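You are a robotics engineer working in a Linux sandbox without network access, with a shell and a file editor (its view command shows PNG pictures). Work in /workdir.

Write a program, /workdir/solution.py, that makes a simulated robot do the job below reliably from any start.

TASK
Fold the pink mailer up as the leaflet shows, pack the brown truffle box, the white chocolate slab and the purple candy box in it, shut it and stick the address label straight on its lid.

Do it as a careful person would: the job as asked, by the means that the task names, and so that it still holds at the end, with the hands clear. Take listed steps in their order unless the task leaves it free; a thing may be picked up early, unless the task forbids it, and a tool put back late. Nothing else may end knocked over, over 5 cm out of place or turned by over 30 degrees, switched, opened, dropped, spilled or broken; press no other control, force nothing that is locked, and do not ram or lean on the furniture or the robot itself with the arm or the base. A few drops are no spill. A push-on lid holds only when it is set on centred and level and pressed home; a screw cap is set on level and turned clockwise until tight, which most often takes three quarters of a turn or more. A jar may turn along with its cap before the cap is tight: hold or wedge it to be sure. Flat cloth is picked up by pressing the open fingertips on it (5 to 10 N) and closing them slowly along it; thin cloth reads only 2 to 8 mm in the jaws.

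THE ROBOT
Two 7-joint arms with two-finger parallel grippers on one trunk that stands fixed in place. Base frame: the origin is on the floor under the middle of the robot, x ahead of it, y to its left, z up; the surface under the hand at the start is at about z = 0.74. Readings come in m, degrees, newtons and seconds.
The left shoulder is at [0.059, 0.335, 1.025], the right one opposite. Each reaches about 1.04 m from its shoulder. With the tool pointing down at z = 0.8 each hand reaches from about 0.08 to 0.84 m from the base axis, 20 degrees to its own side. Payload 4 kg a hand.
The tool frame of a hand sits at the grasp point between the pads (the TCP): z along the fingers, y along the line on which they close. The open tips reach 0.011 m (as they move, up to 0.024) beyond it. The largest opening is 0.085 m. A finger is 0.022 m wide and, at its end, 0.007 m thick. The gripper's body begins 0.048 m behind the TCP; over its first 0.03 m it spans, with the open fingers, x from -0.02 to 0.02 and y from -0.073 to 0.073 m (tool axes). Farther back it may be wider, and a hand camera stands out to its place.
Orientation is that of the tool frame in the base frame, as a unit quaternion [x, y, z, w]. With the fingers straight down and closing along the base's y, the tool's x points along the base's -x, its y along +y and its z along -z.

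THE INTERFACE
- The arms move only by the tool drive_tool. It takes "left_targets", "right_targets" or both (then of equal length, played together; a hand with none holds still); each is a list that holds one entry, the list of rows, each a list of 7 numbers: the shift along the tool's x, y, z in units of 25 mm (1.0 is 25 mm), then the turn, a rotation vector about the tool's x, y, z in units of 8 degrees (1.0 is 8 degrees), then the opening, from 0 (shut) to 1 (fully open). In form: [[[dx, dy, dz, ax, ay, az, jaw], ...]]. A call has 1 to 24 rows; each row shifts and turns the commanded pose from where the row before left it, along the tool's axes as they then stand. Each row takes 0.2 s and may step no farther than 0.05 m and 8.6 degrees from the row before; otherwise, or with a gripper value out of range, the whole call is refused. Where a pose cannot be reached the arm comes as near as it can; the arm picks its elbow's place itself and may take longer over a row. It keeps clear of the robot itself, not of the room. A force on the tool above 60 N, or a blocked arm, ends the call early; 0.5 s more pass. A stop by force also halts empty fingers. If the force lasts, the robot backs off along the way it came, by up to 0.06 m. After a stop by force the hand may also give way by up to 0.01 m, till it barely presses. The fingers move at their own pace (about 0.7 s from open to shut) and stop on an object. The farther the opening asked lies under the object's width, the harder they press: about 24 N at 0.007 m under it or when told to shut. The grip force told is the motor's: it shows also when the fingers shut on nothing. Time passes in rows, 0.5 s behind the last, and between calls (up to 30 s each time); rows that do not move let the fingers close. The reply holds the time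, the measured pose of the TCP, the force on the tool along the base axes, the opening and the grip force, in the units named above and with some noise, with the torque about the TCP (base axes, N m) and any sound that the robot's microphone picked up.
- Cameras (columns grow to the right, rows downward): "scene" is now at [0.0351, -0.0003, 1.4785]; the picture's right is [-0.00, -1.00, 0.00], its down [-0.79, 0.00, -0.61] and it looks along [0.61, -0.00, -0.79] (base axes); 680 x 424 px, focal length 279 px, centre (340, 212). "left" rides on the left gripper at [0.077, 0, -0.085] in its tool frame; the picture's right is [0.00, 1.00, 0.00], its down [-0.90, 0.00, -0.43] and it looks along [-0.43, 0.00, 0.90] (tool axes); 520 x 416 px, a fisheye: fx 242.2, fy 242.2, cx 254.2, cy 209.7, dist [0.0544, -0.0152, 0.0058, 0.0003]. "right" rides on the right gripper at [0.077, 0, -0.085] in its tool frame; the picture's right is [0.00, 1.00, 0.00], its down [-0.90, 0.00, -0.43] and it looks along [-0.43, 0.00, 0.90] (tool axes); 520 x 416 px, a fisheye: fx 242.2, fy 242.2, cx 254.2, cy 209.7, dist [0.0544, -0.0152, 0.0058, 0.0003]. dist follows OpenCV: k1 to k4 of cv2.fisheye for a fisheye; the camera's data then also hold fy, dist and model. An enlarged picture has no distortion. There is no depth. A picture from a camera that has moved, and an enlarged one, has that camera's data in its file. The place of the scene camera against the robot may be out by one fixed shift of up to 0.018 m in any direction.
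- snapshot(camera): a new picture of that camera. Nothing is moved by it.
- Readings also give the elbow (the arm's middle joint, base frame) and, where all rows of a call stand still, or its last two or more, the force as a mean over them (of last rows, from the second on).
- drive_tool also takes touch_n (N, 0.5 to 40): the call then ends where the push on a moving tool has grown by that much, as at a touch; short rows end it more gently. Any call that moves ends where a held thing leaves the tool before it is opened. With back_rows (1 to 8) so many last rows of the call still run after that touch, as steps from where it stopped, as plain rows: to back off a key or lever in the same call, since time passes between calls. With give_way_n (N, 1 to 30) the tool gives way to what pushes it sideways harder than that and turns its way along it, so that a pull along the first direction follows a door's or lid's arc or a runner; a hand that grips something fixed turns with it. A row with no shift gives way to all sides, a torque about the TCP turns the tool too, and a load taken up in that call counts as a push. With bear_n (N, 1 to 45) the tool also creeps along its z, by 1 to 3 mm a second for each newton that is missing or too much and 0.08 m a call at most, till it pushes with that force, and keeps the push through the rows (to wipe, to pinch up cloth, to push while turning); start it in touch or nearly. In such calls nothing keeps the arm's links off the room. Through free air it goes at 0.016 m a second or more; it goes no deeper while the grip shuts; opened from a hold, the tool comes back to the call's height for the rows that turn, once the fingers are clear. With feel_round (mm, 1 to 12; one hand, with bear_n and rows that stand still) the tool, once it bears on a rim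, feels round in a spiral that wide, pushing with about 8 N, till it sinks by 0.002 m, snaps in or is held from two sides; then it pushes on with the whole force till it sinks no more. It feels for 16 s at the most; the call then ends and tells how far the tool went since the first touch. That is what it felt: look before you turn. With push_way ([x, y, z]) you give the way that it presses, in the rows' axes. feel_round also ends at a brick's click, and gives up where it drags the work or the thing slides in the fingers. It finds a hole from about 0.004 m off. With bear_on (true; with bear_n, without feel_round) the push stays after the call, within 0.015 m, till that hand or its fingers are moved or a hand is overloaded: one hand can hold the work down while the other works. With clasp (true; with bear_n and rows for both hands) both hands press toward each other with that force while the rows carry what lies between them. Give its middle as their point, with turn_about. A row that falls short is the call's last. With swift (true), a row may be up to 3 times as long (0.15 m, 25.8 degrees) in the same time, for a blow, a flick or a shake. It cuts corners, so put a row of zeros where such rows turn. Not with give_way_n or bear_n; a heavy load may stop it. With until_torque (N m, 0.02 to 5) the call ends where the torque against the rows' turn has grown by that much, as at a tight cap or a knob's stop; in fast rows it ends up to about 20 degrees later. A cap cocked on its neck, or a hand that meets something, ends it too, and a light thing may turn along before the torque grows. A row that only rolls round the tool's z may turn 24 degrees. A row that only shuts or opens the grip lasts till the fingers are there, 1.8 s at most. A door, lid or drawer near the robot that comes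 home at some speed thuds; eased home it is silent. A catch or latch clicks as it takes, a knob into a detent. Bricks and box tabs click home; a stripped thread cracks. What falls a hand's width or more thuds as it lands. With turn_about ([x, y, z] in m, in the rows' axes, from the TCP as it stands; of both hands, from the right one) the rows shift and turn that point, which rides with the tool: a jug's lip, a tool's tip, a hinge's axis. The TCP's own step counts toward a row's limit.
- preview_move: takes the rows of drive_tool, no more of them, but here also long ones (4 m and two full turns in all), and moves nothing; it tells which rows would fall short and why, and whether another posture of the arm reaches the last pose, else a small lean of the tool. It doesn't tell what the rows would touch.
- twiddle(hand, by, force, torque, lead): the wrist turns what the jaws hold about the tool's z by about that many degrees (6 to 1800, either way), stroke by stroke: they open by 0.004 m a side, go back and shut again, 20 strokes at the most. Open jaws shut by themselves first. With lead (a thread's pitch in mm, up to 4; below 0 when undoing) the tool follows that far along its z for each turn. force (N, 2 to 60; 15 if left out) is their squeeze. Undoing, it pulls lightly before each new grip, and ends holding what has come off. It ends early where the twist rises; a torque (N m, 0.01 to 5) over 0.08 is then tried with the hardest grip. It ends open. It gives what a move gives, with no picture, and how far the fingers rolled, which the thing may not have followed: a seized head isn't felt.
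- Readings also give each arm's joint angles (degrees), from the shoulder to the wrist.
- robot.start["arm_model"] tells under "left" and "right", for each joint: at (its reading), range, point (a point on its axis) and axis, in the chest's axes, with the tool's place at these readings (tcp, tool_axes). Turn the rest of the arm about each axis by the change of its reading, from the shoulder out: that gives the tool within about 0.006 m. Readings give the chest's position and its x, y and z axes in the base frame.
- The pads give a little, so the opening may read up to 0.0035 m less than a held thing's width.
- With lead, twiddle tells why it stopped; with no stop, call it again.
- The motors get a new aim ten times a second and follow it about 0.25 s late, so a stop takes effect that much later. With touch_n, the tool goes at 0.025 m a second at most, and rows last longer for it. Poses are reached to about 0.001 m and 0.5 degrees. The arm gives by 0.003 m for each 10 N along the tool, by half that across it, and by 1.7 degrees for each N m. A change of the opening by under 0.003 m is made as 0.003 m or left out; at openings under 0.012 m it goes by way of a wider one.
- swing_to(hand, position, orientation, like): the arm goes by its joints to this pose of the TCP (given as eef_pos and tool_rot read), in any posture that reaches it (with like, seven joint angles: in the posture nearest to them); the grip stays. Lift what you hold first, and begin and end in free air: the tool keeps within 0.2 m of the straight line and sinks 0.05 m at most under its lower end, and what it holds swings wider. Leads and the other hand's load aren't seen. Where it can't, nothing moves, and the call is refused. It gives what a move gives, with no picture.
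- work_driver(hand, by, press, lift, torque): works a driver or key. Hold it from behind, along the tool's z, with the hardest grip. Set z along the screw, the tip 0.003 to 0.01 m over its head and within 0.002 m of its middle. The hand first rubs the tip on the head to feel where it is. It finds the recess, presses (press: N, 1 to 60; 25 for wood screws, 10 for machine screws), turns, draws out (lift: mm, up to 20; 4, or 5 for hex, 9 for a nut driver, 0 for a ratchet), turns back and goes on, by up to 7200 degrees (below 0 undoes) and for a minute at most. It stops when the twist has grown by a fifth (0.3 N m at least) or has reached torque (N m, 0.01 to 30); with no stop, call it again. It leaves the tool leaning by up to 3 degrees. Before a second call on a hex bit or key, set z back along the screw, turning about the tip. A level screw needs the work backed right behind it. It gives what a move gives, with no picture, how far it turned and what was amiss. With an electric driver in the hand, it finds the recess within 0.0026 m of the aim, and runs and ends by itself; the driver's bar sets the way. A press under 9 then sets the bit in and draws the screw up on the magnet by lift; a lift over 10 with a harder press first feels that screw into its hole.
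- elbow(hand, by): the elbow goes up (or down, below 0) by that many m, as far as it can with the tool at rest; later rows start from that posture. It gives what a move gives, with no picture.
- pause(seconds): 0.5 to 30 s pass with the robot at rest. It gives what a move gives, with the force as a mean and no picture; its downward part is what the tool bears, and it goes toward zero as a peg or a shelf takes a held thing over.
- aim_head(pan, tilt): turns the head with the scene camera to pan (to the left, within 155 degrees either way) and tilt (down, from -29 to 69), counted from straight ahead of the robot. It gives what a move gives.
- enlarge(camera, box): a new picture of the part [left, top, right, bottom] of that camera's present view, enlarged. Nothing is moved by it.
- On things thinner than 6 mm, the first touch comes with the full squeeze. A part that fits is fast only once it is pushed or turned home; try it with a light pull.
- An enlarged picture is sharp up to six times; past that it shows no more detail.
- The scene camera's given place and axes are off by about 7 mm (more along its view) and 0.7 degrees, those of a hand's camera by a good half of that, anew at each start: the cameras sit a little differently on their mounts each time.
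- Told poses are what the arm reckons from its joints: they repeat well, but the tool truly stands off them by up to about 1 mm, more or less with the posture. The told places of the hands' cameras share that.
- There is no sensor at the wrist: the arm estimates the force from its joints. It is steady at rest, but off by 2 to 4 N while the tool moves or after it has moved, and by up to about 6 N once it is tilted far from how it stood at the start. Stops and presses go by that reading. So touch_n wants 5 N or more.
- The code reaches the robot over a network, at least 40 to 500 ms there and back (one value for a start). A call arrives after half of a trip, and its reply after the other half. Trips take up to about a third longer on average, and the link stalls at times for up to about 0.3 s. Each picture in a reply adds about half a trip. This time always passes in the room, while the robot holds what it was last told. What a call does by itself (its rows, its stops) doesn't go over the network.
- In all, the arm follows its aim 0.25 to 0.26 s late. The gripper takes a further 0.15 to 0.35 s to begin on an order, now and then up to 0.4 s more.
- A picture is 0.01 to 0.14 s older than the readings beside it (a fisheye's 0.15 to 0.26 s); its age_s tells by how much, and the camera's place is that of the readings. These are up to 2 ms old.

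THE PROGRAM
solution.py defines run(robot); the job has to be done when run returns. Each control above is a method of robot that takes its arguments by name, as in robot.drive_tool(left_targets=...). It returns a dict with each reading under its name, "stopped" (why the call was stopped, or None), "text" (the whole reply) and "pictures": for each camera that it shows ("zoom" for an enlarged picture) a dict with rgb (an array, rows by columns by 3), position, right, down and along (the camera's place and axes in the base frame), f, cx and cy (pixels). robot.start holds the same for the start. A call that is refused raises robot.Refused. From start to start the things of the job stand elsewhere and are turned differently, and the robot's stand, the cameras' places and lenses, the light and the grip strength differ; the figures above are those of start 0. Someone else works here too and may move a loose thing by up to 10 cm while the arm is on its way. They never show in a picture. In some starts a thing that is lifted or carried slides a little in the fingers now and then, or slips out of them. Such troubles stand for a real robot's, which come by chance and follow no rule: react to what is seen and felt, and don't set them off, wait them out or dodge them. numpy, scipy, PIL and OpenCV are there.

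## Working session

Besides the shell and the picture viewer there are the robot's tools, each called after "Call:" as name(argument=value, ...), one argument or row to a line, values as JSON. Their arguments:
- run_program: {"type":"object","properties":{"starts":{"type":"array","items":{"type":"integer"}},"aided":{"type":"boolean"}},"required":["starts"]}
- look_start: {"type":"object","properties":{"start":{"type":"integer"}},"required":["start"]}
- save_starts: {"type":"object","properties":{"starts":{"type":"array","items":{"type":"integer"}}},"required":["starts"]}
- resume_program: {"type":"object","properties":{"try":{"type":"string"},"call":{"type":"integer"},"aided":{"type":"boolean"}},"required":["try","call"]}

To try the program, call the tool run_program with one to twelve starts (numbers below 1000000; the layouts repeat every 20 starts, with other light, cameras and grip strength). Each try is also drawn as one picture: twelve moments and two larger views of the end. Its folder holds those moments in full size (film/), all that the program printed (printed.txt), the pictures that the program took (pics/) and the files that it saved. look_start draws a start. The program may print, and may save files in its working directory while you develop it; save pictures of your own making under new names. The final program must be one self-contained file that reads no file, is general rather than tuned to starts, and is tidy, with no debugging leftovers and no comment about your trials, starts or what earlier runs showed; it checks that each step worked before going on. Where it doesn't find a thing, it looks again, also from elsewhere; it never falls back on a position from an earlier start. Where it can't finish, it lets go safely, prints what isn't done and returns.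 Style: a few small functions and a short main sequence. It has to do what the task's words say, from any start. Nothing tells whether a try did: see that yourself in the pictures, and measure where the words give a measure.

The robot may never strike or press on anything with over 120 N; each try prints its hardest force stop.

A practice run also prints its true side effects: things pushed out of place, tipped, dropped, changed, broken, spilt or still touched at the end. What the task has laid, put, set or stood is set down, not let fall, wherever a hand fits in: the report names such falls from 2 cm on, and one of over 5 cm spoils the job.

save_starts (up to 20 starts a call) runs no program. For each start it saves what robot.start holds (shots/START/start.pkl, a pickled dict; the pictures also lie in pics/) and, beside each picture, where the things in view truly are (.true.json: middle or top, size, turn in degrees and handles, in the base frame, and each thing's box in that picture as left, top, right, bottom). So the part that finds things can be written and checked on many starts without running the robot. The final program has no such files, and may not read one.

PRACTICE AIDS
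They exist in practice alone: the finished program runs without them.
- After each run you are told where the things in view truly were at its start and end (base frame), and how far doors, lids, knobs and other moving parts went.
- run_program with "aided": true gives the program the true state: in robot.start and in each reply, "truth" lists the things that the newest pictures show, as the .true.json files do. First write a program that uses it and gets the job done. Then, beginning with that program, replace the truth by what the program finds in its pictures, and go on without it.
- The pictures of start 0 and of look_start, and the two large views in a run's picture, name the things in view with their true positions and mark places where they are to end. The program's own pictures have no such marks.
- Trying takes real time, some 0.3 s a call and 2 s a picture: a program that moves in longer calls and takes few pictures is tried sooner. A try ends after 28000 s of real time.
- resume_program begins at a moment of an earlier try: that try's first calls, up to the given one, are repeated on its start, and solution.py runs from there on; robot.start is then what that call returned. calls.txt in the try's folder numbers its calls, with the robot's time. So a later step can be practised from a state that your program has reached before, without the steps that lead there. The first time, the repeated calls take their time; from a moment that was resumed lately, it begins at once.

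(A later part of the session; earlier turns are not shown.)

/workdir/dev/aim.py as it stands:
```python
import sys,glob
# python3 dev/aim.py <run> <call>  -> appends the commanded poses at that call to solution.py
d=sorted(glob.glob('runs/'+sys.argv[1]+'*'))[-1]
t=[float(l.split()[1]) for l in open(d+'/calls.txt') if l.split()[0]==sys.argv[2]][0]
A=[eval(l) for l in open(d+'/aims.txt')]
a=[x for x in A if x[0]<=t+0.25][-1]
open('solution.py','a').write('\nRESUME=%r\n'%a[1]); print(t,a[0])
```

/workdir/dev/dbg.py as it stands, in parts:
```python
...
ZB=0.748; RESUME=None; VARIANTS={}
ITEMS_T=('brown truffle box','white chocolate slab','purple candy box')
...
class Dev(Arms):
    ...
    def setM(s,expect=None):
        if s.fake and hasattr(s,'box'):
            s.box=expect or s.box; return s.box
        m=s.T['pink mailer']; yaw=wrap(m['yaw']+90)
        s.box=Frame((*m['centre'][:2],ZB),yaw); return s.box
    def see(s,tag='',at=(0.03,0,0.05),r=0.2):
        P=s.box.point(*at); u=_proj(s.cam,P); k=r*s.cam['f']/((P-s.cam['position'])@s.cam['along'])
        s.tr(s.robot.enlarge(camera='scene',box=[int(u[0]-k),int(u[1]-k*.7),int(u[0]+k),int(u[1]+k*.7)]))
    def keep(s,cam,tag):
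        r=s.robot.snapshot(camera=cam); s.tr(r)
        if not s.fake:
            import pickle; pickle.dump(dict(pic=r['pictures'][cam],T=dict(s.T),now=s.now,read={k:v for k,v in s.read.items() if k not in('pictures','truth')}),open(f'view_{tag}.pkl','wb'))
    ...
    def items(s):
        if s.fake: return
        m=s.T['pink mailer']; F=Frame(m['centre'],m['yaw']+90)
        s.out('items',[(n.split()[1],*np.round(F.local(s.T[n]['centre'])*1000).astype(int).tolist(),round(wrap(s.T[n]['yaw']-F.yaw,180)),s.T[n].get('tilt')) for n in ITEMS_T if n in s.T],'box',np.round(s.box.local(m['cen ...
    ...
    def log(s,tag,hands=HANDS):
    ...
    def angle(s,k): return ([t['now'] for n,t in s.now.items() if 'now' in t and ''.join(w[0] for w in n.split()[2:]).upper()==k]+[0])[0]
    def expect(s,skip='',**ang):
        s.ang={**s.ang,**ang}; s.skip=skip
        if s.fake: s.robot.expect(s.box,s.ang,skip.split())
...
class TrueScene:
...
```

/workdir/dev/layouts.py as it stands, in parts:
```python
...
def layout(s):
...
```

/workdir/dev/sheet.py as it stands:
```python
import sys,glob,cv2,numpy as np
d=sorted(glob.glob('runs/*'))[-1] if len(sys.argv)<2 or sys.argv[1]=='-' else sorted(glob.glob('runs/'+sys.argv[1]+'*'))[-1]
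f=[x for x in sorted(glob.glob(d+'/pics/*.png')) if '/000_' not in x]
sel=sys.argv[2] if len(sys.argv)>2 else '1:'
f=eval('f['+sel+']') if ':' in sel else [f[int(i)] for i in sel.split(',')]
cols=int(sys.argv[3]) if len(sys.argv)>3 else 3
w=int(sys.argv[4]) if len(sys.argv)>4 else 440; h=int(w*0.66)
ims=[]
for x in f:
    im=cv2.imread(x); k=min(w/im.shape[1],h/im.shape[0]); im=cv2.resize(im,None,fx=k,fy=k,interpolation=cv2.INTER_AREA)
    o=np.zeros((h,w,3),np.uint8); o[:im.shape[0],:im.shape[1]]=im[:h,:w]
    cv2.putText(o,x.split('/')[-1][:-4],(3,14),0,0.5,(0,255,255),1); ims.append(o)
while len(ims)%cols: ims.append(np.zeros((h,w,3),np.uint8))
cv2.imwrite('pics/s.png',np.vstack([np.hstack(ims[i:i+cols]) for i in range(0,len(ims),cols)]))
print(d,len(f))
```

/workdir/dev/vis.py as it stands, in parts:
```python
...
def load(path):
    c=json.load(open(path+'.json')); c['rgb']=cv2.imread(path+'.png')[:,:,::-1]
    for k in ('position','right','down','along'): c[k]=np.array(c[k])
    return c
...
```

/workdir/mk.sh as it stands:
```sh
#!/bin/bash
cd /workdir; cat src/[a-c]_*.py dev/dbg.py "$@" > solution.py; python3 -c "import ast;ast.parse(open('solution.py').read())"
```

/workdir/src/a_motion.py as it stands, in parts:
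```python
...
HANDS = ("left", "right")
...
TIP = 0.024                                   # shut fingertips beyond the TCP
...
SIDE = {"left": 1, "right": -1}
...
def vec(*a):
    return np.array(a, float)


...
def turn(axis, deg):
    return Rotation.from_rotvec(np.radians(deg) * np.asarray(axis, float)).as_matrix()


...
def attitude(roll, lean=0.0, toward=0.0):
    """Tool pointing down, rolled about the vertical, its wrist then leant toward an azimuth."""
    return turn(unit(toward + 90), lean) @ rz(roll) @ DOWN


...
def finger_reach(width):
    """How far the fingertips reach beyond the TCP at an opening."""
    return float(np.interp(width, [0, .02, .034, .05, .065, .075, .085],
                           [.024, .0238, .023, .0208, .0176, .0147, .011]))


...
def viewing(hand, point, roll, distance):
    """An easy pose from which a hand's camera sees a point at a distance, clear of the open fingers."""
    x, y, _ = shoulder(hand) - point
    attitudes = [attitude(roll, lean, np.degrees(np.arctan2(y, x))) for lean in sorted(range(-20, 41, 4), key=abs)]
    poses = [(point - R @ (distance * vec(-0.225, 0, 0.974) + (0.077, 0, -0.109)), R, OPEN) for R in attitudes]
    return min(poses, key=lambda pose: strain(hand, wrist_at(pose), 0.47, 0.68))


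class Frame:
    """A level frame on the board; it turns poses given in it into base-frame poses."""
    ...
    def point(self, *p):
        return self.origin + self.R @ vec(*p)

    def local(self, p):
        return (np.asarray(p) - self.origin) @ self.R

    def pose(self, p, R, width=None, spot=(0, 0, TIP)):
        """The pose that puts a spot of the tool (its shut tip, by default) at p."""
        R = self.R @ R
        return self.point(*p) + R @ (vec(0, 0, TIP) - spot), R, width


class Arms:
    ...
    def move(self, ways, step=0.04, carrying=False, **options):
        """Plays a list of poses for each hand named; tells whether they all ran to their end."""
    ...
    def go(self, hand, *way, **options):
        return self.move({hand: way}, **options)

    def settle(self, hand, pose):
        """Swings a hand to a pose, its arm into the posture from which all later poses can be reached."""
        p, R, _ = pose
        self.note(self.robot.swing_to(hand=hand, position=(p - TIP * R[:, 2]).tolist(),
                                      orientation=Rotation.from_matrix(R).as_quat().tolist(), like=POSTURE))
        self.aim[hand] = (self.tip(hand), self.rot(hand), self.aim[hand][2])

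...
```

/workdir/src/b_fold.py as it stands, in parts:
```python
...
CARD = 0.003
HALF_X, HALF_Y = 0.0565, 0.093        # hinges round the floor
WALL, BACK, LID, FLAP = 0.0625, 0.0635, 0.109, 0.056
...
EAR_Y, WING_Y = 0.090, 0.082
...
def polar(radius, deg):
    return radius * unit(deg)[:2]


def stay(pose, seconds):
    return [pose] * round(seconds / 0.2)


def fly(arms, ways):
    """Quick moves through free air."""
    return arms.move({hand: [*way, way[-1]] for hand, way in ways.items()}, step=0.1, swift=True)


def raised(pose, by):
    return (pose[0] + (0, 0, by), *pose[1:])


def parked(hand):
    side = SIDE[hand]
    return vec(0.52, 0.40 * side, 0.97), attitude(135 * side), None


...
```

View /workdir/pics/s.png

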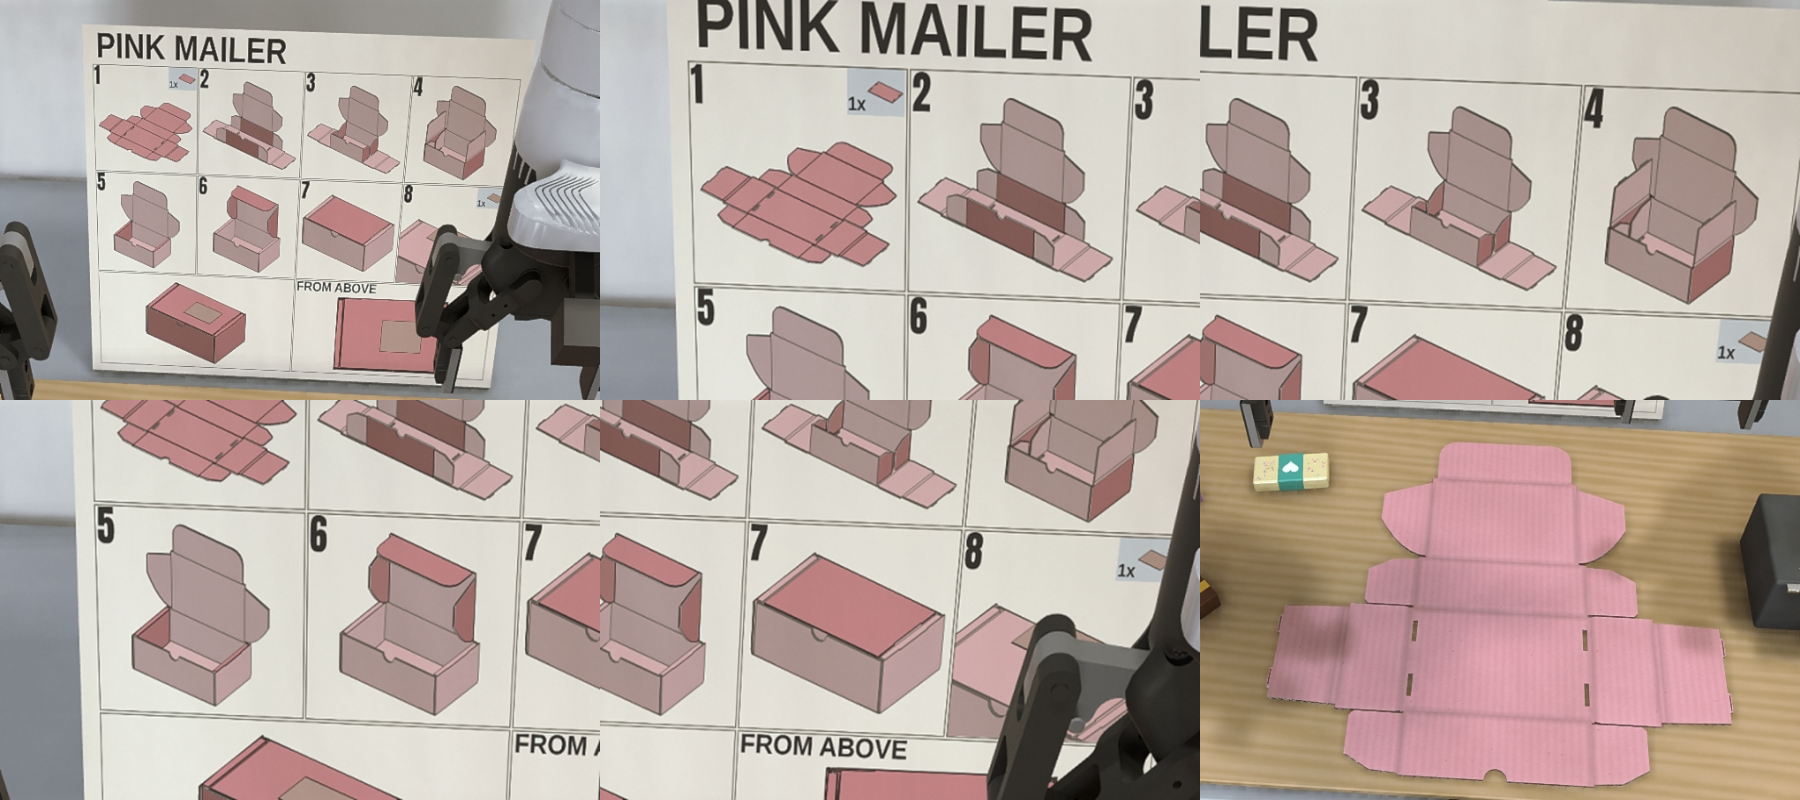

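```bash
cd /workdir; cat dev/layouts.py; python3 - <<'E'
import sys; sys.path.insert(0,'dev')
from layouts import layout
import numpy as np
for n in range(20):
    T=layout(n); b=T['parcel board']['centre']; o=[]
    for k,v in T.items():
        if k.startswith(('pink mailer','parcel','address','label f','brown tr','white choc','purple c')): continue
        if 'corners' in v:
            c=np.array(v['corners']); o.append('%s x%.2f..%.2f y%.2f..%.2f z%.3f'%(k[-7:],c[:,0].min(),c[:,0].max(),c[:,1].min()-b[1],c[:,1].max()-b[1],v['top_z']))
        else: o.append('%s %s %s'%(k,v.get('centre'),v.get('size')))
    print(n,b[:2],o)
E
```

```text
import json,numpy as np
ITEMS=('brown truffle box','white chocolate slab','purple candy box')
def layout(s):
    T={}
    for c in ('scene','left','right'):
        for t in json.load(open(f'/workdir/shots/{s}/pics/000_{c}.true.json'))['things']: T[t['name']]=t
    m=T['pink mailer']; a=np.radians(m['yaw']+90)
    if 'parcel board' not in T:
        b=np.array(T['address label']['centre'][:2])+(0.047,0.32) if 'address label' in T else np.array(m['centre'][:2])+0.03*np.array([np.cos(a),np.sin(a)])
        T['parcel board']=dict(name='parcel board',centre=[*b,0.744],size=[0.8,0.46,0.008],yaw=-90.0,guess=1)
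    b=np.array(T['parcel board']['centre'][:2])
    T.setdefault('label feeder',dict(name='label feeder',centre=[b[0]+.011,b[1]-.32,0.785],size=[0.12,0.118,0.075],yaw=-90.0))
    T.setdefault('address label',dict(name='address label',centre=[b[0]-.047,b[1]-.32,0.824],size=[0.07,0.05,0.0],yaw=-90.0))
    return T
if __name__=='__main__':
  for s in range(20):
    T=layout(s); b=np.array(T['parcel board']['centre'][:2]); m=T['pink mailer']
    print(s,b.round(3),'?'*('guess' in T['parcel board']),'yaw',(m['yaw']+90+180)%360-180,np.round(np.array(m['centre'][:2])-b,3),[ (np.round(np.array(T[n]['centre'][:2])-b,2).tolist(),int(T[n]['yaw'])) for n in ITEMS if n in T])
0 [np.float64(0.61), np.float64(-0.07)] []
1 [0.51, -0.02] []
2 [0.61, -0.07] []
3 [0.51, -0.12] []
4 [0.56, -0.02] []
5 [0.51, -0.02] []
6 [0.51, -0.02] []
7 [0.51, -0.02] []
8 [np.float64(0.56), np.float64(0.030000000000000027)] []
9 [0.56, -0.02] []
10 [0.56, -0.02] []
11 [0.46, -0.12] []
12 [0.51, 0.03] []
13 [np.float64(0.5680000000000001), np.float64(0.029000000000000026)] []
14 [0.46, -0.07] []
15 [0.564, -0.006] []
16 [np.float64(0.61), np.float64(-0.020000000000000018)] []
17 [0.51, -0.02] []
18 [0.51, -0.02] []
19 [0.61, -0.12] []
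```

```bash
cd /workdir; python3 - <<'E'
import pickle,glob,numpy as np,cv2
for f in sorted(glob.glob('runs/0[34]*/view_*.pkl')):
    if not f.endswith(('packed.pkl','feeder.pkl')): continue
    T=pickle.load(open(f,'rb'))['T']; b=T['parcel board']['centre'] if 'parcel board' in T else [0,0]; o=[]
    for k,v in T.items():
        if k.startswith(('pink mailer','parcel','address','label f','brown tr','white choc','purple c')): continue
        if 'corners' in v:
            c=np.array(v['corners']); o.append('%s x%.2f..%.2f y%.2f..%.2f z%.3f'%(k[-7:],c[:,0].min(),c[:,0].max(),c[:,1].min()-b[1],c[:,1].max()-b[1],v['top_z']))
        else: o.append('%s %s %s'%(k,v.get('centre'),v.get('size')))
    print(f,b[:2],o)
ims=[cv2.resize(cv2.imread(f'shots/{n}/pics/000_scene.png'),(400,250),interpolation=cv2.INTER_AREA) for n in range(20)]
cv2.imwrite('pics/s.png',np.vstack([np.hstack(ims[i:i+4]) for i in range(0,20,4)]))
E
```

```text
runs/037_start11/view_feeder.pkl [0.46, -0.12] []
runs/037_start19/view_feeder.pkl [0.61, -0.12] []
runs/037_start3/view_feeder.pkl [0.51, -0.12] []
runs/037_start4/view_feeder.pkl [0.56, -0.02] []
runs/040_start11/view_packed.pkl [0.461, -0.12] [' napkin x0.54..0.76 y0.45..0.60 z0.804', 't-shirt x0.52..0.73 y-0.66..-0.46 z0.851']
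runs/040_start18/view_packed.pkl [0.51, -0.02] [' napkin x0.59..0.81 y0.45..0.60 z0.804', 't-shirt x0.57..0.78 y-0.66..-0.46 z0.851']
runs/040_start19/view_packed.pkl [0.61, -0.12] [' napkin x0.69..0.91 y0.45..0.60 z0.804']
runs/040_start4/view_packed.pkl [0.56, -0.02] [' napkin x0.64..0.86 y0.45..0.60 z0.804', 't-shirt x0.62..0.83 y-0.66..-0.46 z0.851']
```

View /workdir/pics/s.png

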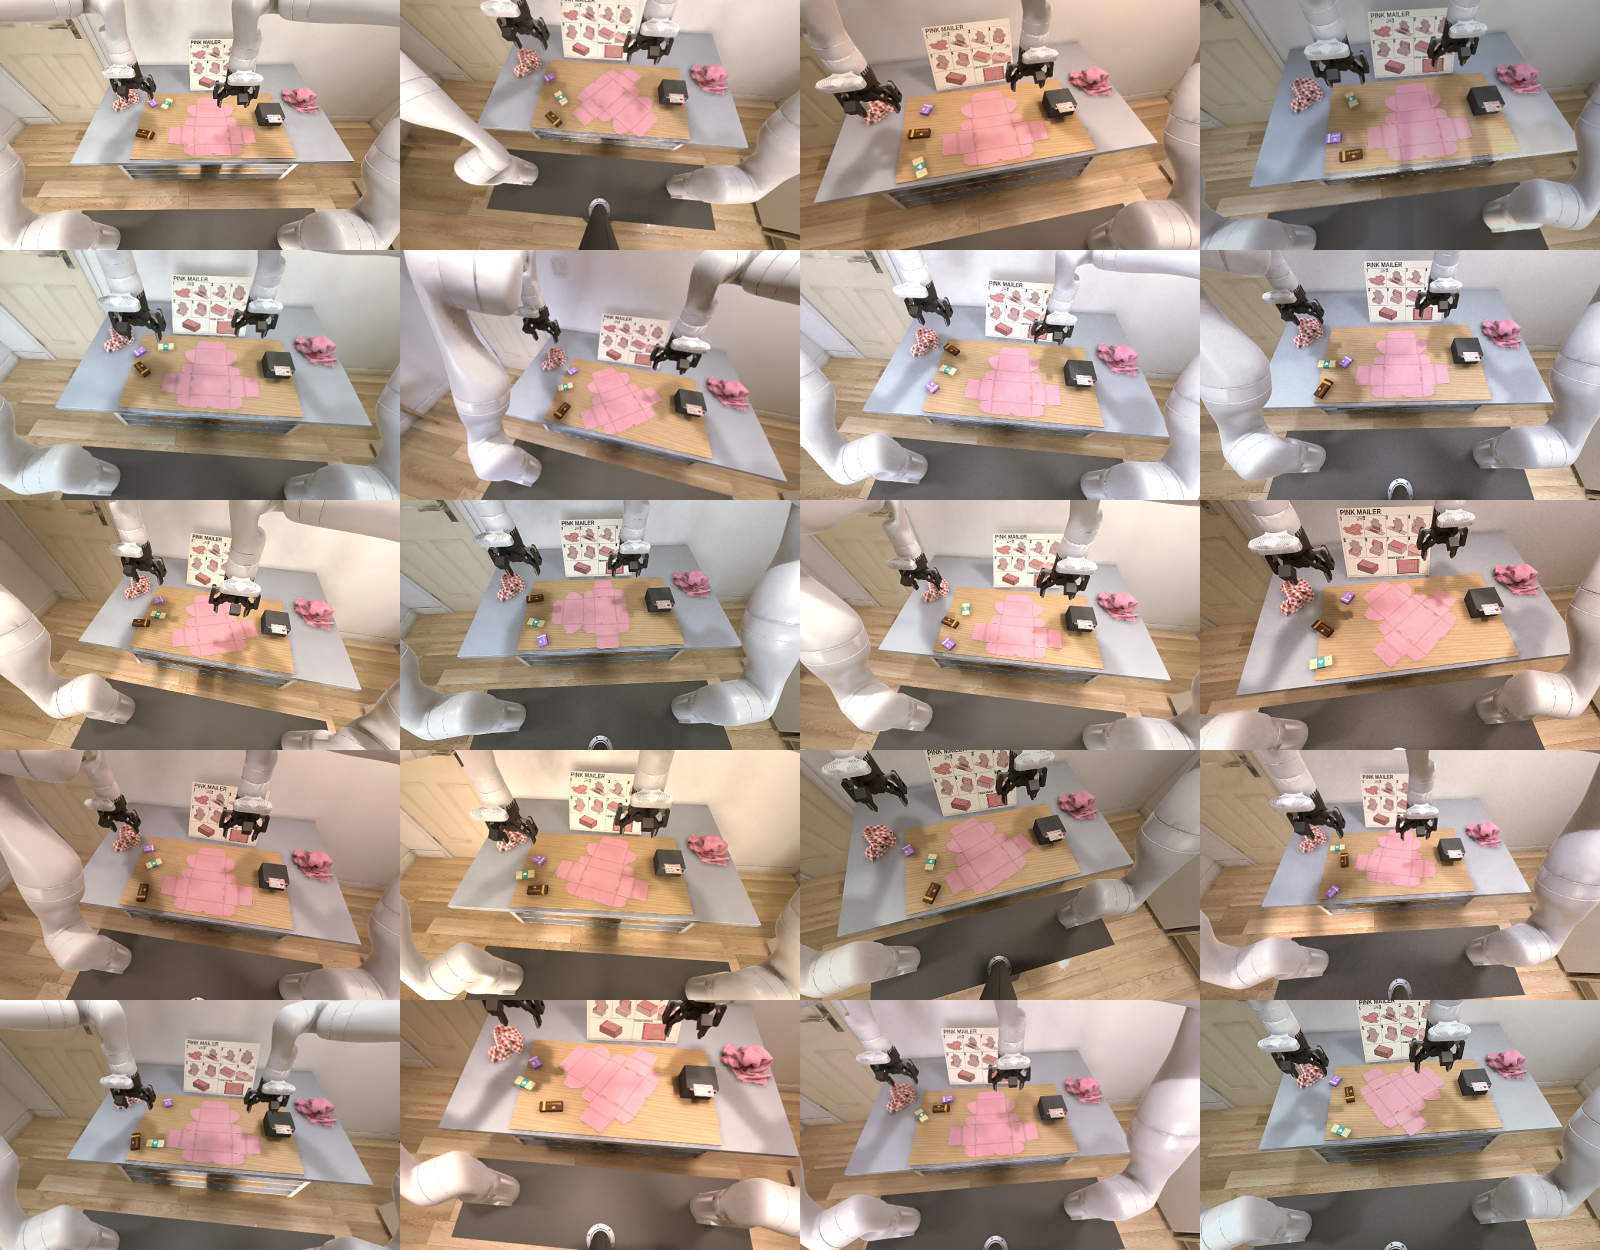

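```bash
cd /workdir
sed -i 's/\[a-c\]_/[a-e]_/' mk.sh
cat > src/d_shut.py <<'E'


class Lid(Frame):
    """The lid, tilted forward from upright: z runs up it from its hinge, x out of its outer face."""

    def __init__(self, box, tilt):
        super().__init__(box.point(HALF_X + 0.001, 0, BACK + CARD / 2), box.yaw)
        self.R = self.R @ turn((0, 1, 0), -tilt)

    def flap_grip(self, width, back=0.0):
        R = turn((0, 1, 0), -10) @ attitude(-90, 22, -90)
        return self.pose(vec(-0.0035, 0, LID + 0.02) - back * R[:, 2], R, width)

    def wing(self, hand, angle, width=0.0, gap=0.0):
        """The front finger's tip against the outside of a wing that stands at this angle."""
        side = SIDE[hand]
        out, forward = polar(np.interp(angle, [100, 180], [0.04, 0.026]), angle) + polar(CARD / 2 + gap, angle - 90)
        spot = (0.011, side * (width / 2 + np.interp(angle, [80, 100], [0.0065, 0])), finger_reach(width))
        return self.pose((-forward, side * (WING_Y + out), 0.073), attitude(90 * side, 60, 90 * side), width, spot)

    def clamp(self, width=0.0, back=0.0):
        """The left hand round the lid and its folded wing."""
        R = attitude(90, 60, 90)
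        return self.pose(vec(-max(width - CARD, 0.002) / 2, WING_Y - 0.021, 0.064) - back * R[:, 2], R, width)

    def flap(self, angle, lean, radius=0.04, gap=0.0):
        """The right hand's shut tip against the outside of the flap; its wrist leans forward from the lid's plane."""
        up, forward = polar(radius, angle) + polar(CARD / 2 + 0.0065 + gap, angle - 90)
        return self.pose((-forward, 0.03, LID + up), turn((0, 1, 0), -lean) @ attitude(-90, 25, -90), 0, (0, 0, TIP - 0.005))


def take_lid(arms, box):
    """Folds the left wing flat onto the lid and holds both, while the right hand steadies the flap."""
    lid = Lid(box, 0)
    arms.expect("", FW=90, BW=90, L=0, TF=10, **{c + k: 90 for c in "LR" for k in ("OW", "WT", "IW", "FE", "BE")})  #dev
    fly(arms, {"left": [box.pose((0.04, 0.2, 0.2), attitude(70, 35, 90), 0), box.pose((0.085, 0.175, 0.155), attitude(90, 60, 90), 0.05)],
               "right": [lid.flap_grip(0.04, 0.12), lid.flap_grip(0.04, 0.06)]})
    arms.expect("TF")  #dev
    arms.move({"left": [lid.wing("left", 0, 0.05, 0.012)], "right": [lid.flap_grip(0.04), *stay(lid.flap_grip(0), 1.0), raised(lid.flap_grip(0), -0.006)]})
    arms.log("flap")  #dev
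    arms.expect("TF LLW L")  #dev
    arms.go("left", *[lid.wing("left", t, 0.05) for t in (0, 15, 30, 45)])
    arms.log("w45")  #dev
    arms.go("left", *[lid.wing("left", t, 0.05) for t in (60, 75, 90, 105)])
    arms.log("w105")  #dev
    arms.go("left", *[lid.wing("left", t, w) for t, w in ((120, 0.042), (132, 0.034), (144, 0.026), (156, 0.018))], *stay(lid.clamp(), 1.0),
            raised(lid.clamp(), -0.006))
    arms.log("clamped")  #dev
    arms.go("right", lid.flap_grip(0), *stay((None, None, 0.03), 0.6), lid.flap_grip(0.03, 0.055))
    arms.log("let go")  #dev


def shut_lid(arms, box):
    lid = Lid(box, 0)
    arms.expect("LLW L", LLW=180)  #dev
    arms.go("right", lid.flap_grip(0, 0.065), raised(lid.flap(-20, -10, 0.045), 0.02), lid.flap(-10, -10, 0.045))
    arms.expect("LLW L TF")  #dev
    arms.go("right", *[lid.flap(t, np.interp(t, [10, 110], [-10, 30]), 0.045) for t in (10, 25, 40, 55)])
    arms.log("f55")  #dev
    arms.go("right", *[lid.flap(t, np.interp(t, [10, 110], [-10, 30]), 0.045) for t in (70, 85, 100, 110, 110, 110, 110)])
    arms.log("f110")  #dev
    arms.go("right", *[lid.flap(t, np.interp(t, [10, 110], [-10, 30]), 0.045) for t in (85, 60, 35)])
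    arms.log("frest")  #dev
    arms.expect("LLW L", TF=55)  #dev
    fly(arms, {"right": [box.pose((0.06, -0.06, 0.26), attitude(-90, 35, -90), 0), box.pose((0.085, -0.175, 0.165), attitude(-90, 60, -90), 0)]})
    arms.expect("LLW L RLW")  #dev
    arms.go("right", lid.wing("right", 0, 0, 0.012), *[lid.wing("right", t) for t in (0, 15, 30, 45)])
    arms.log("r45")  #dev
    arms.go("right", *[lid.wing("right", t) for t in (60, 75, 90, 105, 112)])
    arms.log("r112")  #dev
    arms.expect("LLW L RLW TF")  #dev
    arms.move({"left": [Lid(box, t).clamp() for t in range(0, 49, 6)], "right": [Lid(box, t).wing("right", 105) for t in range(0, 49, 6)]})
    arms.log("lowered")  #dev
    arms.expect("LLW L RLW", L=48, RLW=90, TF=55)  #dev
    lid = Lid(box, 48)
    arms.go("right", lid.wing("right", 90, 0, 0.015), box.pose((-0.06, -0.12, 0.17), attitude(-90, 40, -120), 0),
            raised(lid.flap(40, -15, 0.04), 0.03), lid.flap(40, -15))
    arms.log("at flap")  #dev
    arms.expect("LLW L RLW TF")  #dev
    arms.go("right", *[lid.flap(t, -15, r) for t, r in ((55, 0.04), (70, 0.04), (85, 0.037), (100, 0.033), (110, 0.03))])
    arms.log("f110")  #dev
    arms.move({"left": [Lid(box, t).clamp() for t in (54, 60, 66)],
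               "right": [Lid(box, t).flap(110, 33 - t, r) for t, r in ((54, 0.03), (60, 0.029), (66, 0.027))]})
    arms.log("in")  #dev
E
cat > dev/e7.py <<'E'
def run(robot):
    a=Dev(robot); sc=TrueScene(a)
    if a.fake:
        for h in HANDS: a.settle(h,parked(h))
        robot.off|=set(ITEMS_T); a.box=Frame((0.47,sc.middle[1],ZB),0)
        fly(a,{'left':[viewing('left',a.box.point(0,0,.03),10,.27)]})
    box=a.box
    take_lid(a,box); a.see(at=(.03,0,.11),r=.22)
    shut_lid(a,box); a.see(at=(0,0,.08),r=.18)
E
./mk.sh dev/e7.py; time python3 dev/fake.py 11,0,12,19,8 -l
```

```text
time [43, 43, 43, 43, 43]
take_lid:681 | left knuckle-TF -0 ALL
shut_lid:717 | right tip-RIW 2 ALL
shut_lid:721 | right j4 margin 1 [11, 19, 8, 12]
shut_lid:725 | right j4 margin 0 [11, 19, 0]
shut_lid:725 | right IK -7 [11, 19]
shut_lid:727 | right j4 margin 0 [11, 19, 0]
shut_lid:727 | right IK -19 [11, 19]
real	0m5.219s
user	0m8.182s
sys	0m0.149s
```

```bash
cd /workdir; sed -n 681p solution.py; sed -i 's/turn((0, 1, 0), -lean) @ attitude(-90, 25, -90), 0, (0, 0, TIP - 0.005))/turn((0, 1, 0), -lean) @ attitude(-90, 8, -90), 0, (0, 0, TIP - 0.005))/; s/lid.flap(40, -15/lid.flap(40, -25/g; s/lid.flap(t, -15, r)/lid.flap(t, -22, r)/; s/flap(110, 33 - t, r)/flap(110, 28 - t, r)/' src/d_shut.py
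sed -i 's/fly(arms, {"left": \[box.pose((0.04, 0.2, 0.2), attitude(70, 35, 90), 0), box.pose((0.085, 0.175, 0.155), attitude(90, 60, 90), 0.05)\],/fly(arms, {"left": [box.pose((0.0, 0.18, 0.19), attitude(60, 35, 90), 0.05), box.pose((0.095, 0.175, 0.155), attitude(90, 60, 90))],/' src/d_shut.py; ./mk.sh dev/e7.py; python3 dev/fake.py 11,0,12,19,8 -l
```

```text
    fly(arms, {"left": [box.pose((0.04, 0.2, 0.2), attitude(70, 35, 90), 0), box.pose((0.085, 0.175, 0.155), attitude(90, 60, 90), 0.05)],
time [44, 44, 44, 44, 44]
take_lid:681 | left link-TF 2 ALL
shut_lid:717 | right tip-RIW 2 ALL
shut_lid:721 | right j2 7 [11, 19]
shut_lid:725 | hands cam/cam 6 ALL
shut_lid:727 | hands cam/cam 6 ALL
```

```bash
cd /workdir; sed -i 's/(-forward, 0.03, LID + up)/(-forward, 0.022, LID + up)/; s/box.pose((0.0, 0.18, 0.19), attitude(60, 35, 90), 0.05), /box.pose((-0.02, 0.2, 0.19), attitude(50, 35, 90), 0.05), box.pose((0.06, 0.215, 0.17), attitude(85, 55, 90)), /' src/d_shut.py; ./mk.sh dev/e7.py; python3 dev/fake.py 11,0,12,19,8 -l; python3 dev/aim.py 040_start11 120
```

```text
time [45, 44, 44, 45, 44]
shut_lid:717 | right tip-RIW 2 ALL
shut_lid:721 | right j2 7 [11, 19]
319.9 319.6
```

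Call:
resume_program(
  try="040_start11",
  call=120,
  aided=true,
)

```text
start 11: the program ran to its end; ended at 364 s after 21 calls; force stops 0; side effects: gift mailer lid is still touched; gift mailer flap is still touched; gift mailer left dust is still touched; picture: runs/041_start11/film.png
truly, at the start (base frame, m): pink mailer middle [0.426, -0.143, 0.749], turned -50.0 degrees; brown truffle box middle [0.445, 0.264, 0.757], turned 51.0 degrees; pink mailer inside top [0.429, -0.14, 0.751], turned -50.0 degrees; white chocolate slab middle [0.294, 0.257, 0.756], turned -83.0 degrees; purple candy box middle [0.598, 0.162, 0.757], turned 147.0 degrees; address label middle [0.413, -0.44, 0.824], turned -90.0 degrees; pink mailer right outer wall middle [0.506, -0.239, 0.749], turned to 0.0 degrees (shut 90.0, open 0.0); pink mailer right back ear middle [0.566, -0.176, 0.749], turned to 0.0 degrees (shut 90.0, open 0.0); pink mailer right wall top middle [0.528, -0.266, 0.749], turned to -0.0 degrees (shut 90.0, open 0.0); pink mailer right inner wall middle [0.55, -0.292, 0.749], turned to -0.0 degrees (shut 90.0, open 0.0); parcel board middle [0.46, -0.12, 0.744], turned -90.0 degrees; pink mailer back wall middle [0.494, -0.086, 0.749], turned to -0.0 degrees (shut 90.0, open 0.0); pink mailer right front ear middle [0.433, -0.287, 0.749], turned to -0.0 degrees (shut 90.0, open 0.0); pink mailer front wall middle [0.359, -0.199, 0.749], turned to 0.0 degrees (shut 90.0, open 0.0); pink mailer right lid wing middle [0.628, -0.112, 0.749], turned to 0.0 degrees (shut 90.0, open 0.0); pink mailer lid middle [0.56, -0.031, 0.749], turned to 0.0 degrees (shut 90.0, open 0.0)
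truly, at the end (base frame, m): pink mailer middle [0.481, -0.116, 0.75], turned -85.0 degrees; brown truffle box middle [0.487, -0.173, 0.761], turned 4.0 degrees; pink mailer inside top [0.485, -0.116, 0.751], turned -85.0 degrees; white chocolate slab middle [0.482, -0.058, 0.759], turned -180.0 degrees; purple candy box middle [0.484, -0.115, 0.761], turned 5.0 degrees; address label middle [0.414, -0.44, 0.823], turned -90.0 degrees; pink mailer left lid wing middle [0.481, -0.057, 0.837], turned to 172.0 degrees (shut 90.0, open 0.0); pink mailer tuck flap middle [0.43, -0.12, 0.84], turned to 98.2 degrees (shut 90.0, open 0.0); pink mailer left wall top middle [0.474, -0.026, 0.813], turned to 82.8 degrees (shut 90.0, open 0.0); pink mailer left inner wall middle [0.474, -0.03, 0.783], turned to 96.5 degrees (shut 90.0, open 0.0); pink mailer left outer wall middle [0.474, -0.023, 0.782], turned to 89.6 degrees (shut 90.0, open 0.0); pink mailer left front ear middle [0.441, -0.029, 0.781], turned to 89.5 degrees (shut 90.0, open 0.0); pink mailer front wall middle [0.423, -0.121, 0.781], turned to 87.6 degrees (shut 90.0, open 0.0); pink mailer lid middle [0.488, -0.116, 0.84], turned to 59.7 degrees (shut 90.0, open 0.0); parcel board middle [0.461, -0.12, 0.744], turned -90.0 degrees; pink mailer back wall middle [0.537, -0.112, 0.782], turned to 91.1 degrees (shut 90.0, open 0.0)
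truly, parts that move: pink mailer right outer wall turns from 90 (shut) to 0 (open) degrees: 0 at the start, -0.1 to 90.4 on the way, 89.6 at the end; pink mailer right back ear turns from 90 (shut) to 0 (open) degrees: 0 at the start, -39.2 to 169.6 on the way, 89.5 at the end; pink mailer right wall top turns from 90 (shut) to 0 (open) degrees: -0 at the start, -0 to 99 on the way, 92.6 at the end; pink mailer right inner wall turns from 90 (shut) to 0 (open) degrees: -0 at the start, -0 to 109 on the way, 86.7 at the end; pink mailer back wall turns from 90 (shut) to 0 (open) degrees: -0 at the start, -0 to 162.4 on the way, 91.1 at the end; pink mailer right front ear turns from 90 (shut) to 0 (open) degrees: -0 at the start, -0 to 160.1 on the way, 89.5 at the end; pink mailer front wall turns from 90 (shut) to 0 (open) degrees: 0 at the start, 0 to 89.7 on the way, 87.6 at the end; pink mailer right lid wing turns from 90 (shut) to 0 (open) degrees: 0 at the start, 0 to 112.8 on the way, 88 at the end
```

```bash
cd /workdir; cat runs/041_start11/log.txt; python3 dev/sheet.py 041 -2: 2 700
```

```text
flap     t328 l 100,126,126 F0,-1,-2 w49.9 r 54,-0,193 F2,-3,16 w3.2 | d0,0,1 y0 LBE=90 LFE=90 LIW=96 LOW=90 LWT=83 RWT=93 TF=12 bw~89
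w45      t330 l 60,116,126 F3,1,-1 w49.9 r 54,-0,193 F1,-4,15 w3.2 | d0,0,1 y0 BW=90 LBE=90 LFE=90 LIW=96 LLW=40 LOW=90 LWT=83 TF=11
w105     t332 l 42,78,126 F2,0,-2 w49.9 r 54,-0,193 F2,-4,15 w3.2 | d0,0,1 y0 BW=90 LBE=90 LFE=90 LIW=96 LLW=101 LOW=90 LWT=83 TF=12
clamped  t334 l 55,62,127 F1,2,5 w6.4 r 54,-0,193 F2,-3,13 w3.2 | d0,0,2 y0 BW=90 LBE=90 LFE=90 LIW=96 LLW=172 LOW=90 LWT=83 TF=12
let go   t337 l 55,62,127 F2,2,5 w6.1 r 44,-21,244 F2,-1,1 w30.1 | d0,0,1 y0 BW=90 LBE=90 LFE=90 LIW=96 LLW=172 LOW=90 LWT=83 TF=11
f55      t341 l 53,62,127 F-4,4,3 w6.1 r 27,23,202 F8,-2,3 w0.0 | d0,0,2 y0 BW=90 LBE=90 LFE=90 LIW=96 LLW=172 LOW=90 LWT=83 TF=51
f110     t343 l 54,62,127 F1,3,4 w6.1 r 14,23,162 F0,-1,5 w0.0 | d0,-1,2 y0 BW=90 LBE=90 LFE=90 LIW=96 LLW=172 LOW=90 LWT=83 TF=109
frest    t345 l 55,62,127 F1,2,5 w6.1 r 37,22,210 F1,-2,-0 w0.0 | d0,-1,1 y0 BW=90 LBE=90 LFE=90 LIW=96 LLW=172 LOW=90 LWT=83 TF=57
r45      t349 l 55,62,127 F-0,4,7 w6.1 r 36,-117,127 F4,-1,0 w0.0 | d0,-1,1 y0 LBE=90 LIW=96 LLW=172 LWT=83 RBE=90 RLW=44 ROW=90 RWT=93 TF=57 bw~90
r112     t351 l 55,62,127 F1,4,6 w6.1 r 20,-75,128 F3,-2,3 w0.0 | d0,-1,2 y0 LBE=90 LLW=172 LWT=83 RBE=90 RIW=87 RLW=113 ROW=90 RWT=93 TF=57 bw~89
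lowered  t356 l 9,63,108 F2,0,2 w6.1 r -16,-79,78 F3,-3,2 w0.0 | d3,0,2 y2 LIW=96 LLW=172 LOW=90 LWT=83 RBE=90 RFE=90 RIW=87 RLW=105 ROW=90 RWT=93 bw~114
at flap  t360 l 8,63,108 F2,1,2 w6.1 r -63,23,142 F1,-1,2 w0.0 | d3,0,1 y2 BW=91 FW=90 LBE=90 LFE=90 LIW=96 LLW=172 LOW=90 LWT=83 L=45 TF=57
f110     t362 l 9,63,107 F2,0,3 w6.1 r -43,22,107 F-5,-2,4 w0.0 | d5,0,1 y3 FW=90 LBE=90 LFE=90 LIW=96 LLW=172 LOW=90 LWT=83 L=46 RLW=88 TF=105 bw~112
in       t363 l 2,63,96 F8,-1,12 w6.7 r -52,22,80 F-2,-2,9 w0.0 | d9,2,2 y5 tilt1 FW=88 LBE=90 LFE=90 LIW=96 LLW=172 LOW=90 LWT=83 L=60 TF=98 bw~119
runs/041_start11 2
```

View /workdir/pics/s.png

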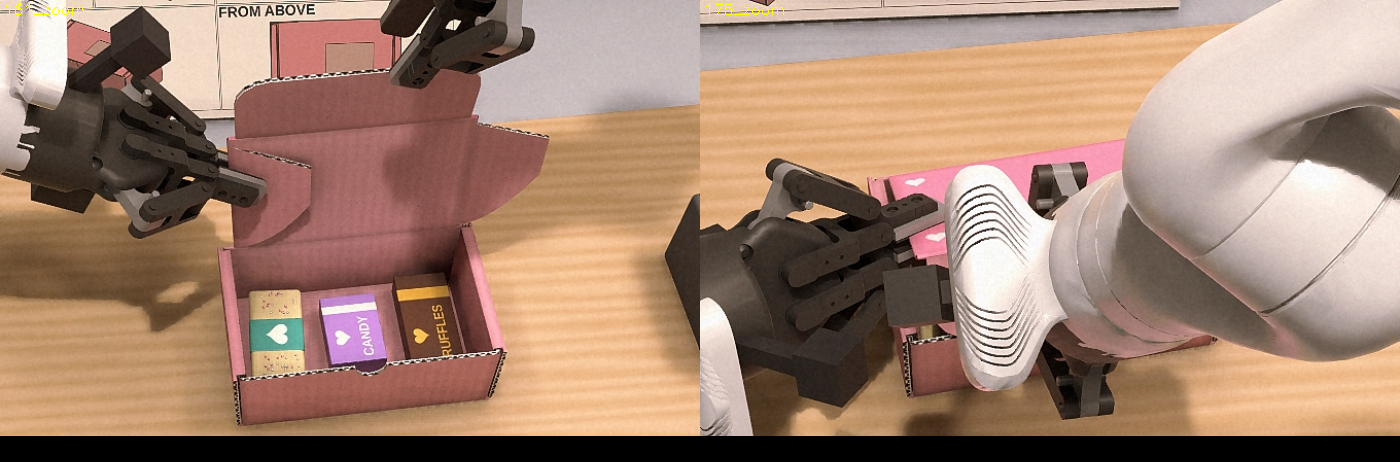

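```bash
cd /workdir
python3 - <<'E'
s=open('src/d_shut.py').read()
i=s.index('    arms.go("right", *[lid.flap(t, -22, r)')
s=s[:i]+'''    arms.go("right", *[lid.flap(t, -22, r) for t, r in ((55, 0.04), (70, 0.04), (85, 0.039), (100, 0.037), (112, 0.035), (124, 0.033))])
    arms.log("f124")  #dev
    arms.move({"left": [Lid(box, t).clamp() for t in (54, 60, 65, 70)],
               "right": [Lid(box, t).flap(126, 28 - t, r) for t, r in ((54, 0.032), (60, 0.031), (65, 0.029), (70, 0.027))]})
    arms.log("in")  #dev
    lid = Lid(box, 68)
    arms.go("right", lid.flap(100, -42, 0.02, 0.004), raised(lid.flap(100, -50, 0.02, 0.004), 0.04), lid.top(0.02), lid.top(0.003), lid.top(0))
    arms.log("on top")  #dev
    arms.go("left", *stay(lid.clamp(0.012), 0.6), *[lid.clamp(0.012, back) for back in (0.008, 0.016, 0.024, 0.032, 0.05)])
    arms.log("out")  #dev
    arms.go("left", lid.clamp(0.012, 0.08), box.pose((0, 0.2, 0.16), attitude(60, 35, 90)))
    arms.go("right", *[Lid(box, t).top(0) for t in (72, 76, 80)])
    arms.log("80")  #dev
    arms.go("right", *[Lid(box, t).top(0) for t in (84, 88, 90)])
    arms.log("90")  #dev
    arms.go("right", *stay(Lid(box, 90).top(-0.008), 2.0))
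    arms.log("pressed")  #dev
    arms.go("right", Lid(box, 90).top(0.002), Lid(box, 90).top(0.03), Lid(box, 90).top(0.08))
    arms.log("shut")  #dev
'''
s=s.replace('''

def take_lid''','''
    def top(self, gap):
        """The right hand's shut tip on the lid, near its free edge."""
        return self.point(CARD / 2, -0.005, 0.09) + (0, 0, gap + 0.002), attitude(self.yaw - 90, 10, self.yaw - 90), 0


def take_lid''')
s=s.replace('.wing("right", 105) for','.wing("right", 101) for').replace('(-forward, 0.022, LID + up)','(-forward, 0.026, LID + up)')
open('src/d_shut.py','w').write(s)
E
cat > dev/e7.py <<'E'
def run(robot):
    a=Dev(robot); sc=TrueScene(a)
    if a.fake:
        for h in HANDS: a.settle(h,parked(h))
        robot.off|=set(ITEMS_T); a.box=Frame((0.47,sc.middle[1],ZB),0)
        fly(a,{'left':[viewing('left',a.box.point(0,0,.03),10,.27)]})
    box=a.box
    take_lid(a,box)
    shut_lid(a,box); a.expect('',L=90,TF=90,LLW=90,RLW=90)
    fly(a,{'right':[parked('right')]}); box=a.setM()
    fly(a,{'left':[viewing('left',box.point(0,0,.06),box.yaw+10,.22)]}); a.keep('left','shut'); a.log('look'); a.items()
    a.see(at=(0,0,.04),r=.15)
    L=vec(*a.T['address label']['centre'])
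    fly(a,{'right':[viewing('right',L,-100,.2)]}); a.keep('right','label'); a.log('look')
    if not a.fake:
        a.cam=a.robot.snapshot(camera='scene')['pictures']['scene']
        a.see(at=a.box.local(L),r=.1)
E
./mk.sh dev/e7.py; python3 dev/fake.py 11,0,12,19,8 -l; python3 dev/aim.py 040_start11 120
```

```text
time [66, 65, 64, 66, 64]
shut_lid:721 | right tip-ROW 1 ALL
shut_lid:721 | right tip-RWT 1 ALL
shut_lid:721 | right tip-RIW 2 ALL
shut_lid:725 | right j2 7 [11, 19]
shut_lid:729 | hands cam/cam 0 ALL
shut_lid:731 | hands cam/cam 1 ALL
shut_lid:731 | left knuckle-LOW 2 ALL
shut_lid:731 | left knuckle-LWT 2 ALL
shut_lid:737 | left knuckle-LFE 2 ALL
shut_lid:737 | left knuckle-LOW -2 ALL
shut_lid:737 | left knuckle-LWT -2 ALL
shut_lid:737 | left knuckle-LIW 1 ALL
shut_lid:739 | left j4 margin 1 [0, 11, 19]
319.9 319.6
```

```bash
cd /workdir; sed -i 's/(-forward, 0.026, LID + up)/(-forward, 0.018, LID + up)/; s/WING_Y - 0.021, 0.064)/WING_Y - 0.018, 0.068)/; s/side \* (WING_Y + out), 0.073)/side * (WING_Y + out), 0.077)/; s/box.pose((0, 0.2, 0.16), attitude(60, 35, 90))/box.pose((0, 0.17, 0.16), attitude(60, 30, 110))/' src/d_shut.py; ./mk.sh dev/e7.py; python3 dev/fake.py 11,0,12,19,8 -l; python3 dev/aim.py 040_start11 120
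```

```text
time [66, 65, 64, 66, 64]
shut_lid:725 | right j2 7 [11, 19]
shut_lid:737 | left knuckle-LOW 0 ALL
shut_lid:737 | left knuckle-LWT 0 ALL
shut_lid:739 | left j4 margin 0 [0, 11, 19]
shut_lid:739 | left IK -4 [0, 11, 19]
shut_lid:737 | left j4 margin 3 [0]
shut_lid:725 | right j4 margin 4 [8, 12]
319.9 319.6
```

Call:
resume_program(
  try="040_start11",
  call=120,
  aided=true,
)

```text
start 11: the program ran to its end; ended at 387 s after 34 calls; force stops 0; side effects: none; picture: runs/042_start11/film.png
truly, at the start (base frame, m): pink mailer middle [0.426, -0.143, 0.749], turned -50.0 degrees; brown truffle box middle [0.445, 0.264, 0.757], turned 51.0 degrees; pink mailer inside top [0.429, -0.14, 0.751], turned -50.0 degrees; white chocolate slab middle [0.294, 0.257, 0.756], turned -83.0 degrees; purple candy box middle [0.598, 0.162, 0.757], turned 147.0 degrees; address label middle [0.413, -0.44, 0.824], turned -90.0 degrees; pink mailer right outer wall middle [0.506, -0.239, 0.749], turned to 0.0 degrees (shut 90.0, open 0.0); pink mailer right back ear middle [0.566, -0.176, 0.749], turned to 0.0 degrees (shut 90.0, open 0.0); pink mailer right wall top middle [0.528, -0.266, 0.749], turned to -0.0 degrees (shut 90.0, open 0.0); pink mailer right inner wall middle [0.55, -0.292, 0.749], turned to -0.0 degrees (shut 90.0, open 0.0); parcel board middle [0.46, -0.12, 0.744], turned -90.0 degrees; pink mailer back wall middle [0.494, -0.086, 0.749], turned to -0.0 degrees (shut 90.0, open 0.0); pink mailer right front ear middle [0.433, -0.287, 0.749], turned to -0.0 degrees (shut 90.0, open 0.0); pink mailer front wall middle [0.359, -0.199, 0.749], turned to 0.0 degrees (shut 90.0, open 0.0); pink mailer right lid wing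 middle [0.628, -0.112, 0.749], turned to 0.0 degrees (shut 90.0, open 0.0); pink mailer lid middle [0.56, -0.031, 0.749], turned to 0.0 degrees (shut 90.0, open 0.0)
truly, at the end (base frame, m): pink mailer middle [0.482, -0.112, 0.749], turned -83.0 degrees; address label middle [0.414, -0.439, 0.823], turned -90.0 degrees; pink mailer lid middle [0.483, -0.111, 0.817], turned to 84.4 degrees (shut 90.0, open 0.0); pink mailer left wall top middle [0.472, -0.022, 0.813], turned to 82.8 degrees (shut 90.0, open 0.0); label feeder middle [0.472, -0.439, 0.785], turned -90.0 degrees; pink mailer right wall top middle [0.493, -0.201, 0.812], turned to 92.6 degrees (shut 90.0, open 0.0); pink mailer back wall middle [0.538, -0.105, 0.781], turned to 90.9 degrees (shut 90.0, open 0.0); pink mailer tuck flap middle [0.429, -0.118, 0.793], turned to 94.7 degrees (shut 90.0, open 0.0); pink mailer right lid wing middle [0.49, -0.194, 0.794], turned to 88.9 degrees (shut 90.0, open 0.0); pink mailer front wall middle [0.426, -0.118, 0.781], turned to 89.4 degrees (shut 90.0, open 0.0); pink mailer left inner wall middle [0.472, -0.026, 0.782], turned to 96.5 degrees (shut 90.0, open 0.0); pink mailer left outer wall middle [0.471, -0.019, 0.781], turned to 89.6 degrees (shut 90.0, open 0.0); pink mailer right inner wall middle [0.492, -0.197, 0.781], turned to 86.8 degrees (shut 90.0, open 0.0); pink mailer right outer wall middle [0.493, -0.204, 0.781], turned to 89.6 degrees (shut 90.0, open 0.0); parcel board middle [0.461, -0.119, 0.744], turned -90.0 degrees; pink t-shirt middle [0.616, -0.679, 0.772], its own corners (two of the hem, then the upper outer ends) [[0.621, -0.758, 0.741], [0.612, -0.686, 0.741], [0.714, -0.629, 0.741], [0.539, -0.734, 0.741]], the middle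 of its top edge [0.638, -0.595, 0.745], 20% lying open
truly, parts that move: pink mailer right outer wall turns from 90 (shut) to 0 (open) degrees: 0 at the start, 0 to 89.6 on the way, 89.6 at the end; pink mailer right back ear turns from 90 (shut) to 0 (open) degrees: 0 at the start, 0 to 0 on the way, 0 at the end; pink mailer right wall top turns from 90 (shut) to 0 (open) degrees: -0 at the start, -0 to 92.8 on the way, 92.6 at the end; pink mailer right inner wall turns from 90 (shut) to 0 (open) degrees: -0 at the start, -0 to 86.8 on the way, 86.8 at the end; pink mailer back wall turns from 90 (shut) to 0 (open) degrees: -0 at the start, -0 to 91.2 on the way, 90.9 at the end; pink mailer right front ear turns from 90 (shut) to 0 (open) degrees: -0 at the start, -0 to 89.5 on the way, 89.5 at the end; pink mailer front wall turns from 90 (shut) to 0 (open) degrees: 0 at the start, 0 to 89.6 on the way, 89.4 at the end; pink mailer right lid wing turns from 90 (shut) to 0 (open) degrees: 0 at the start, 0 to 111.4 on the way, 88.9 at the end
```

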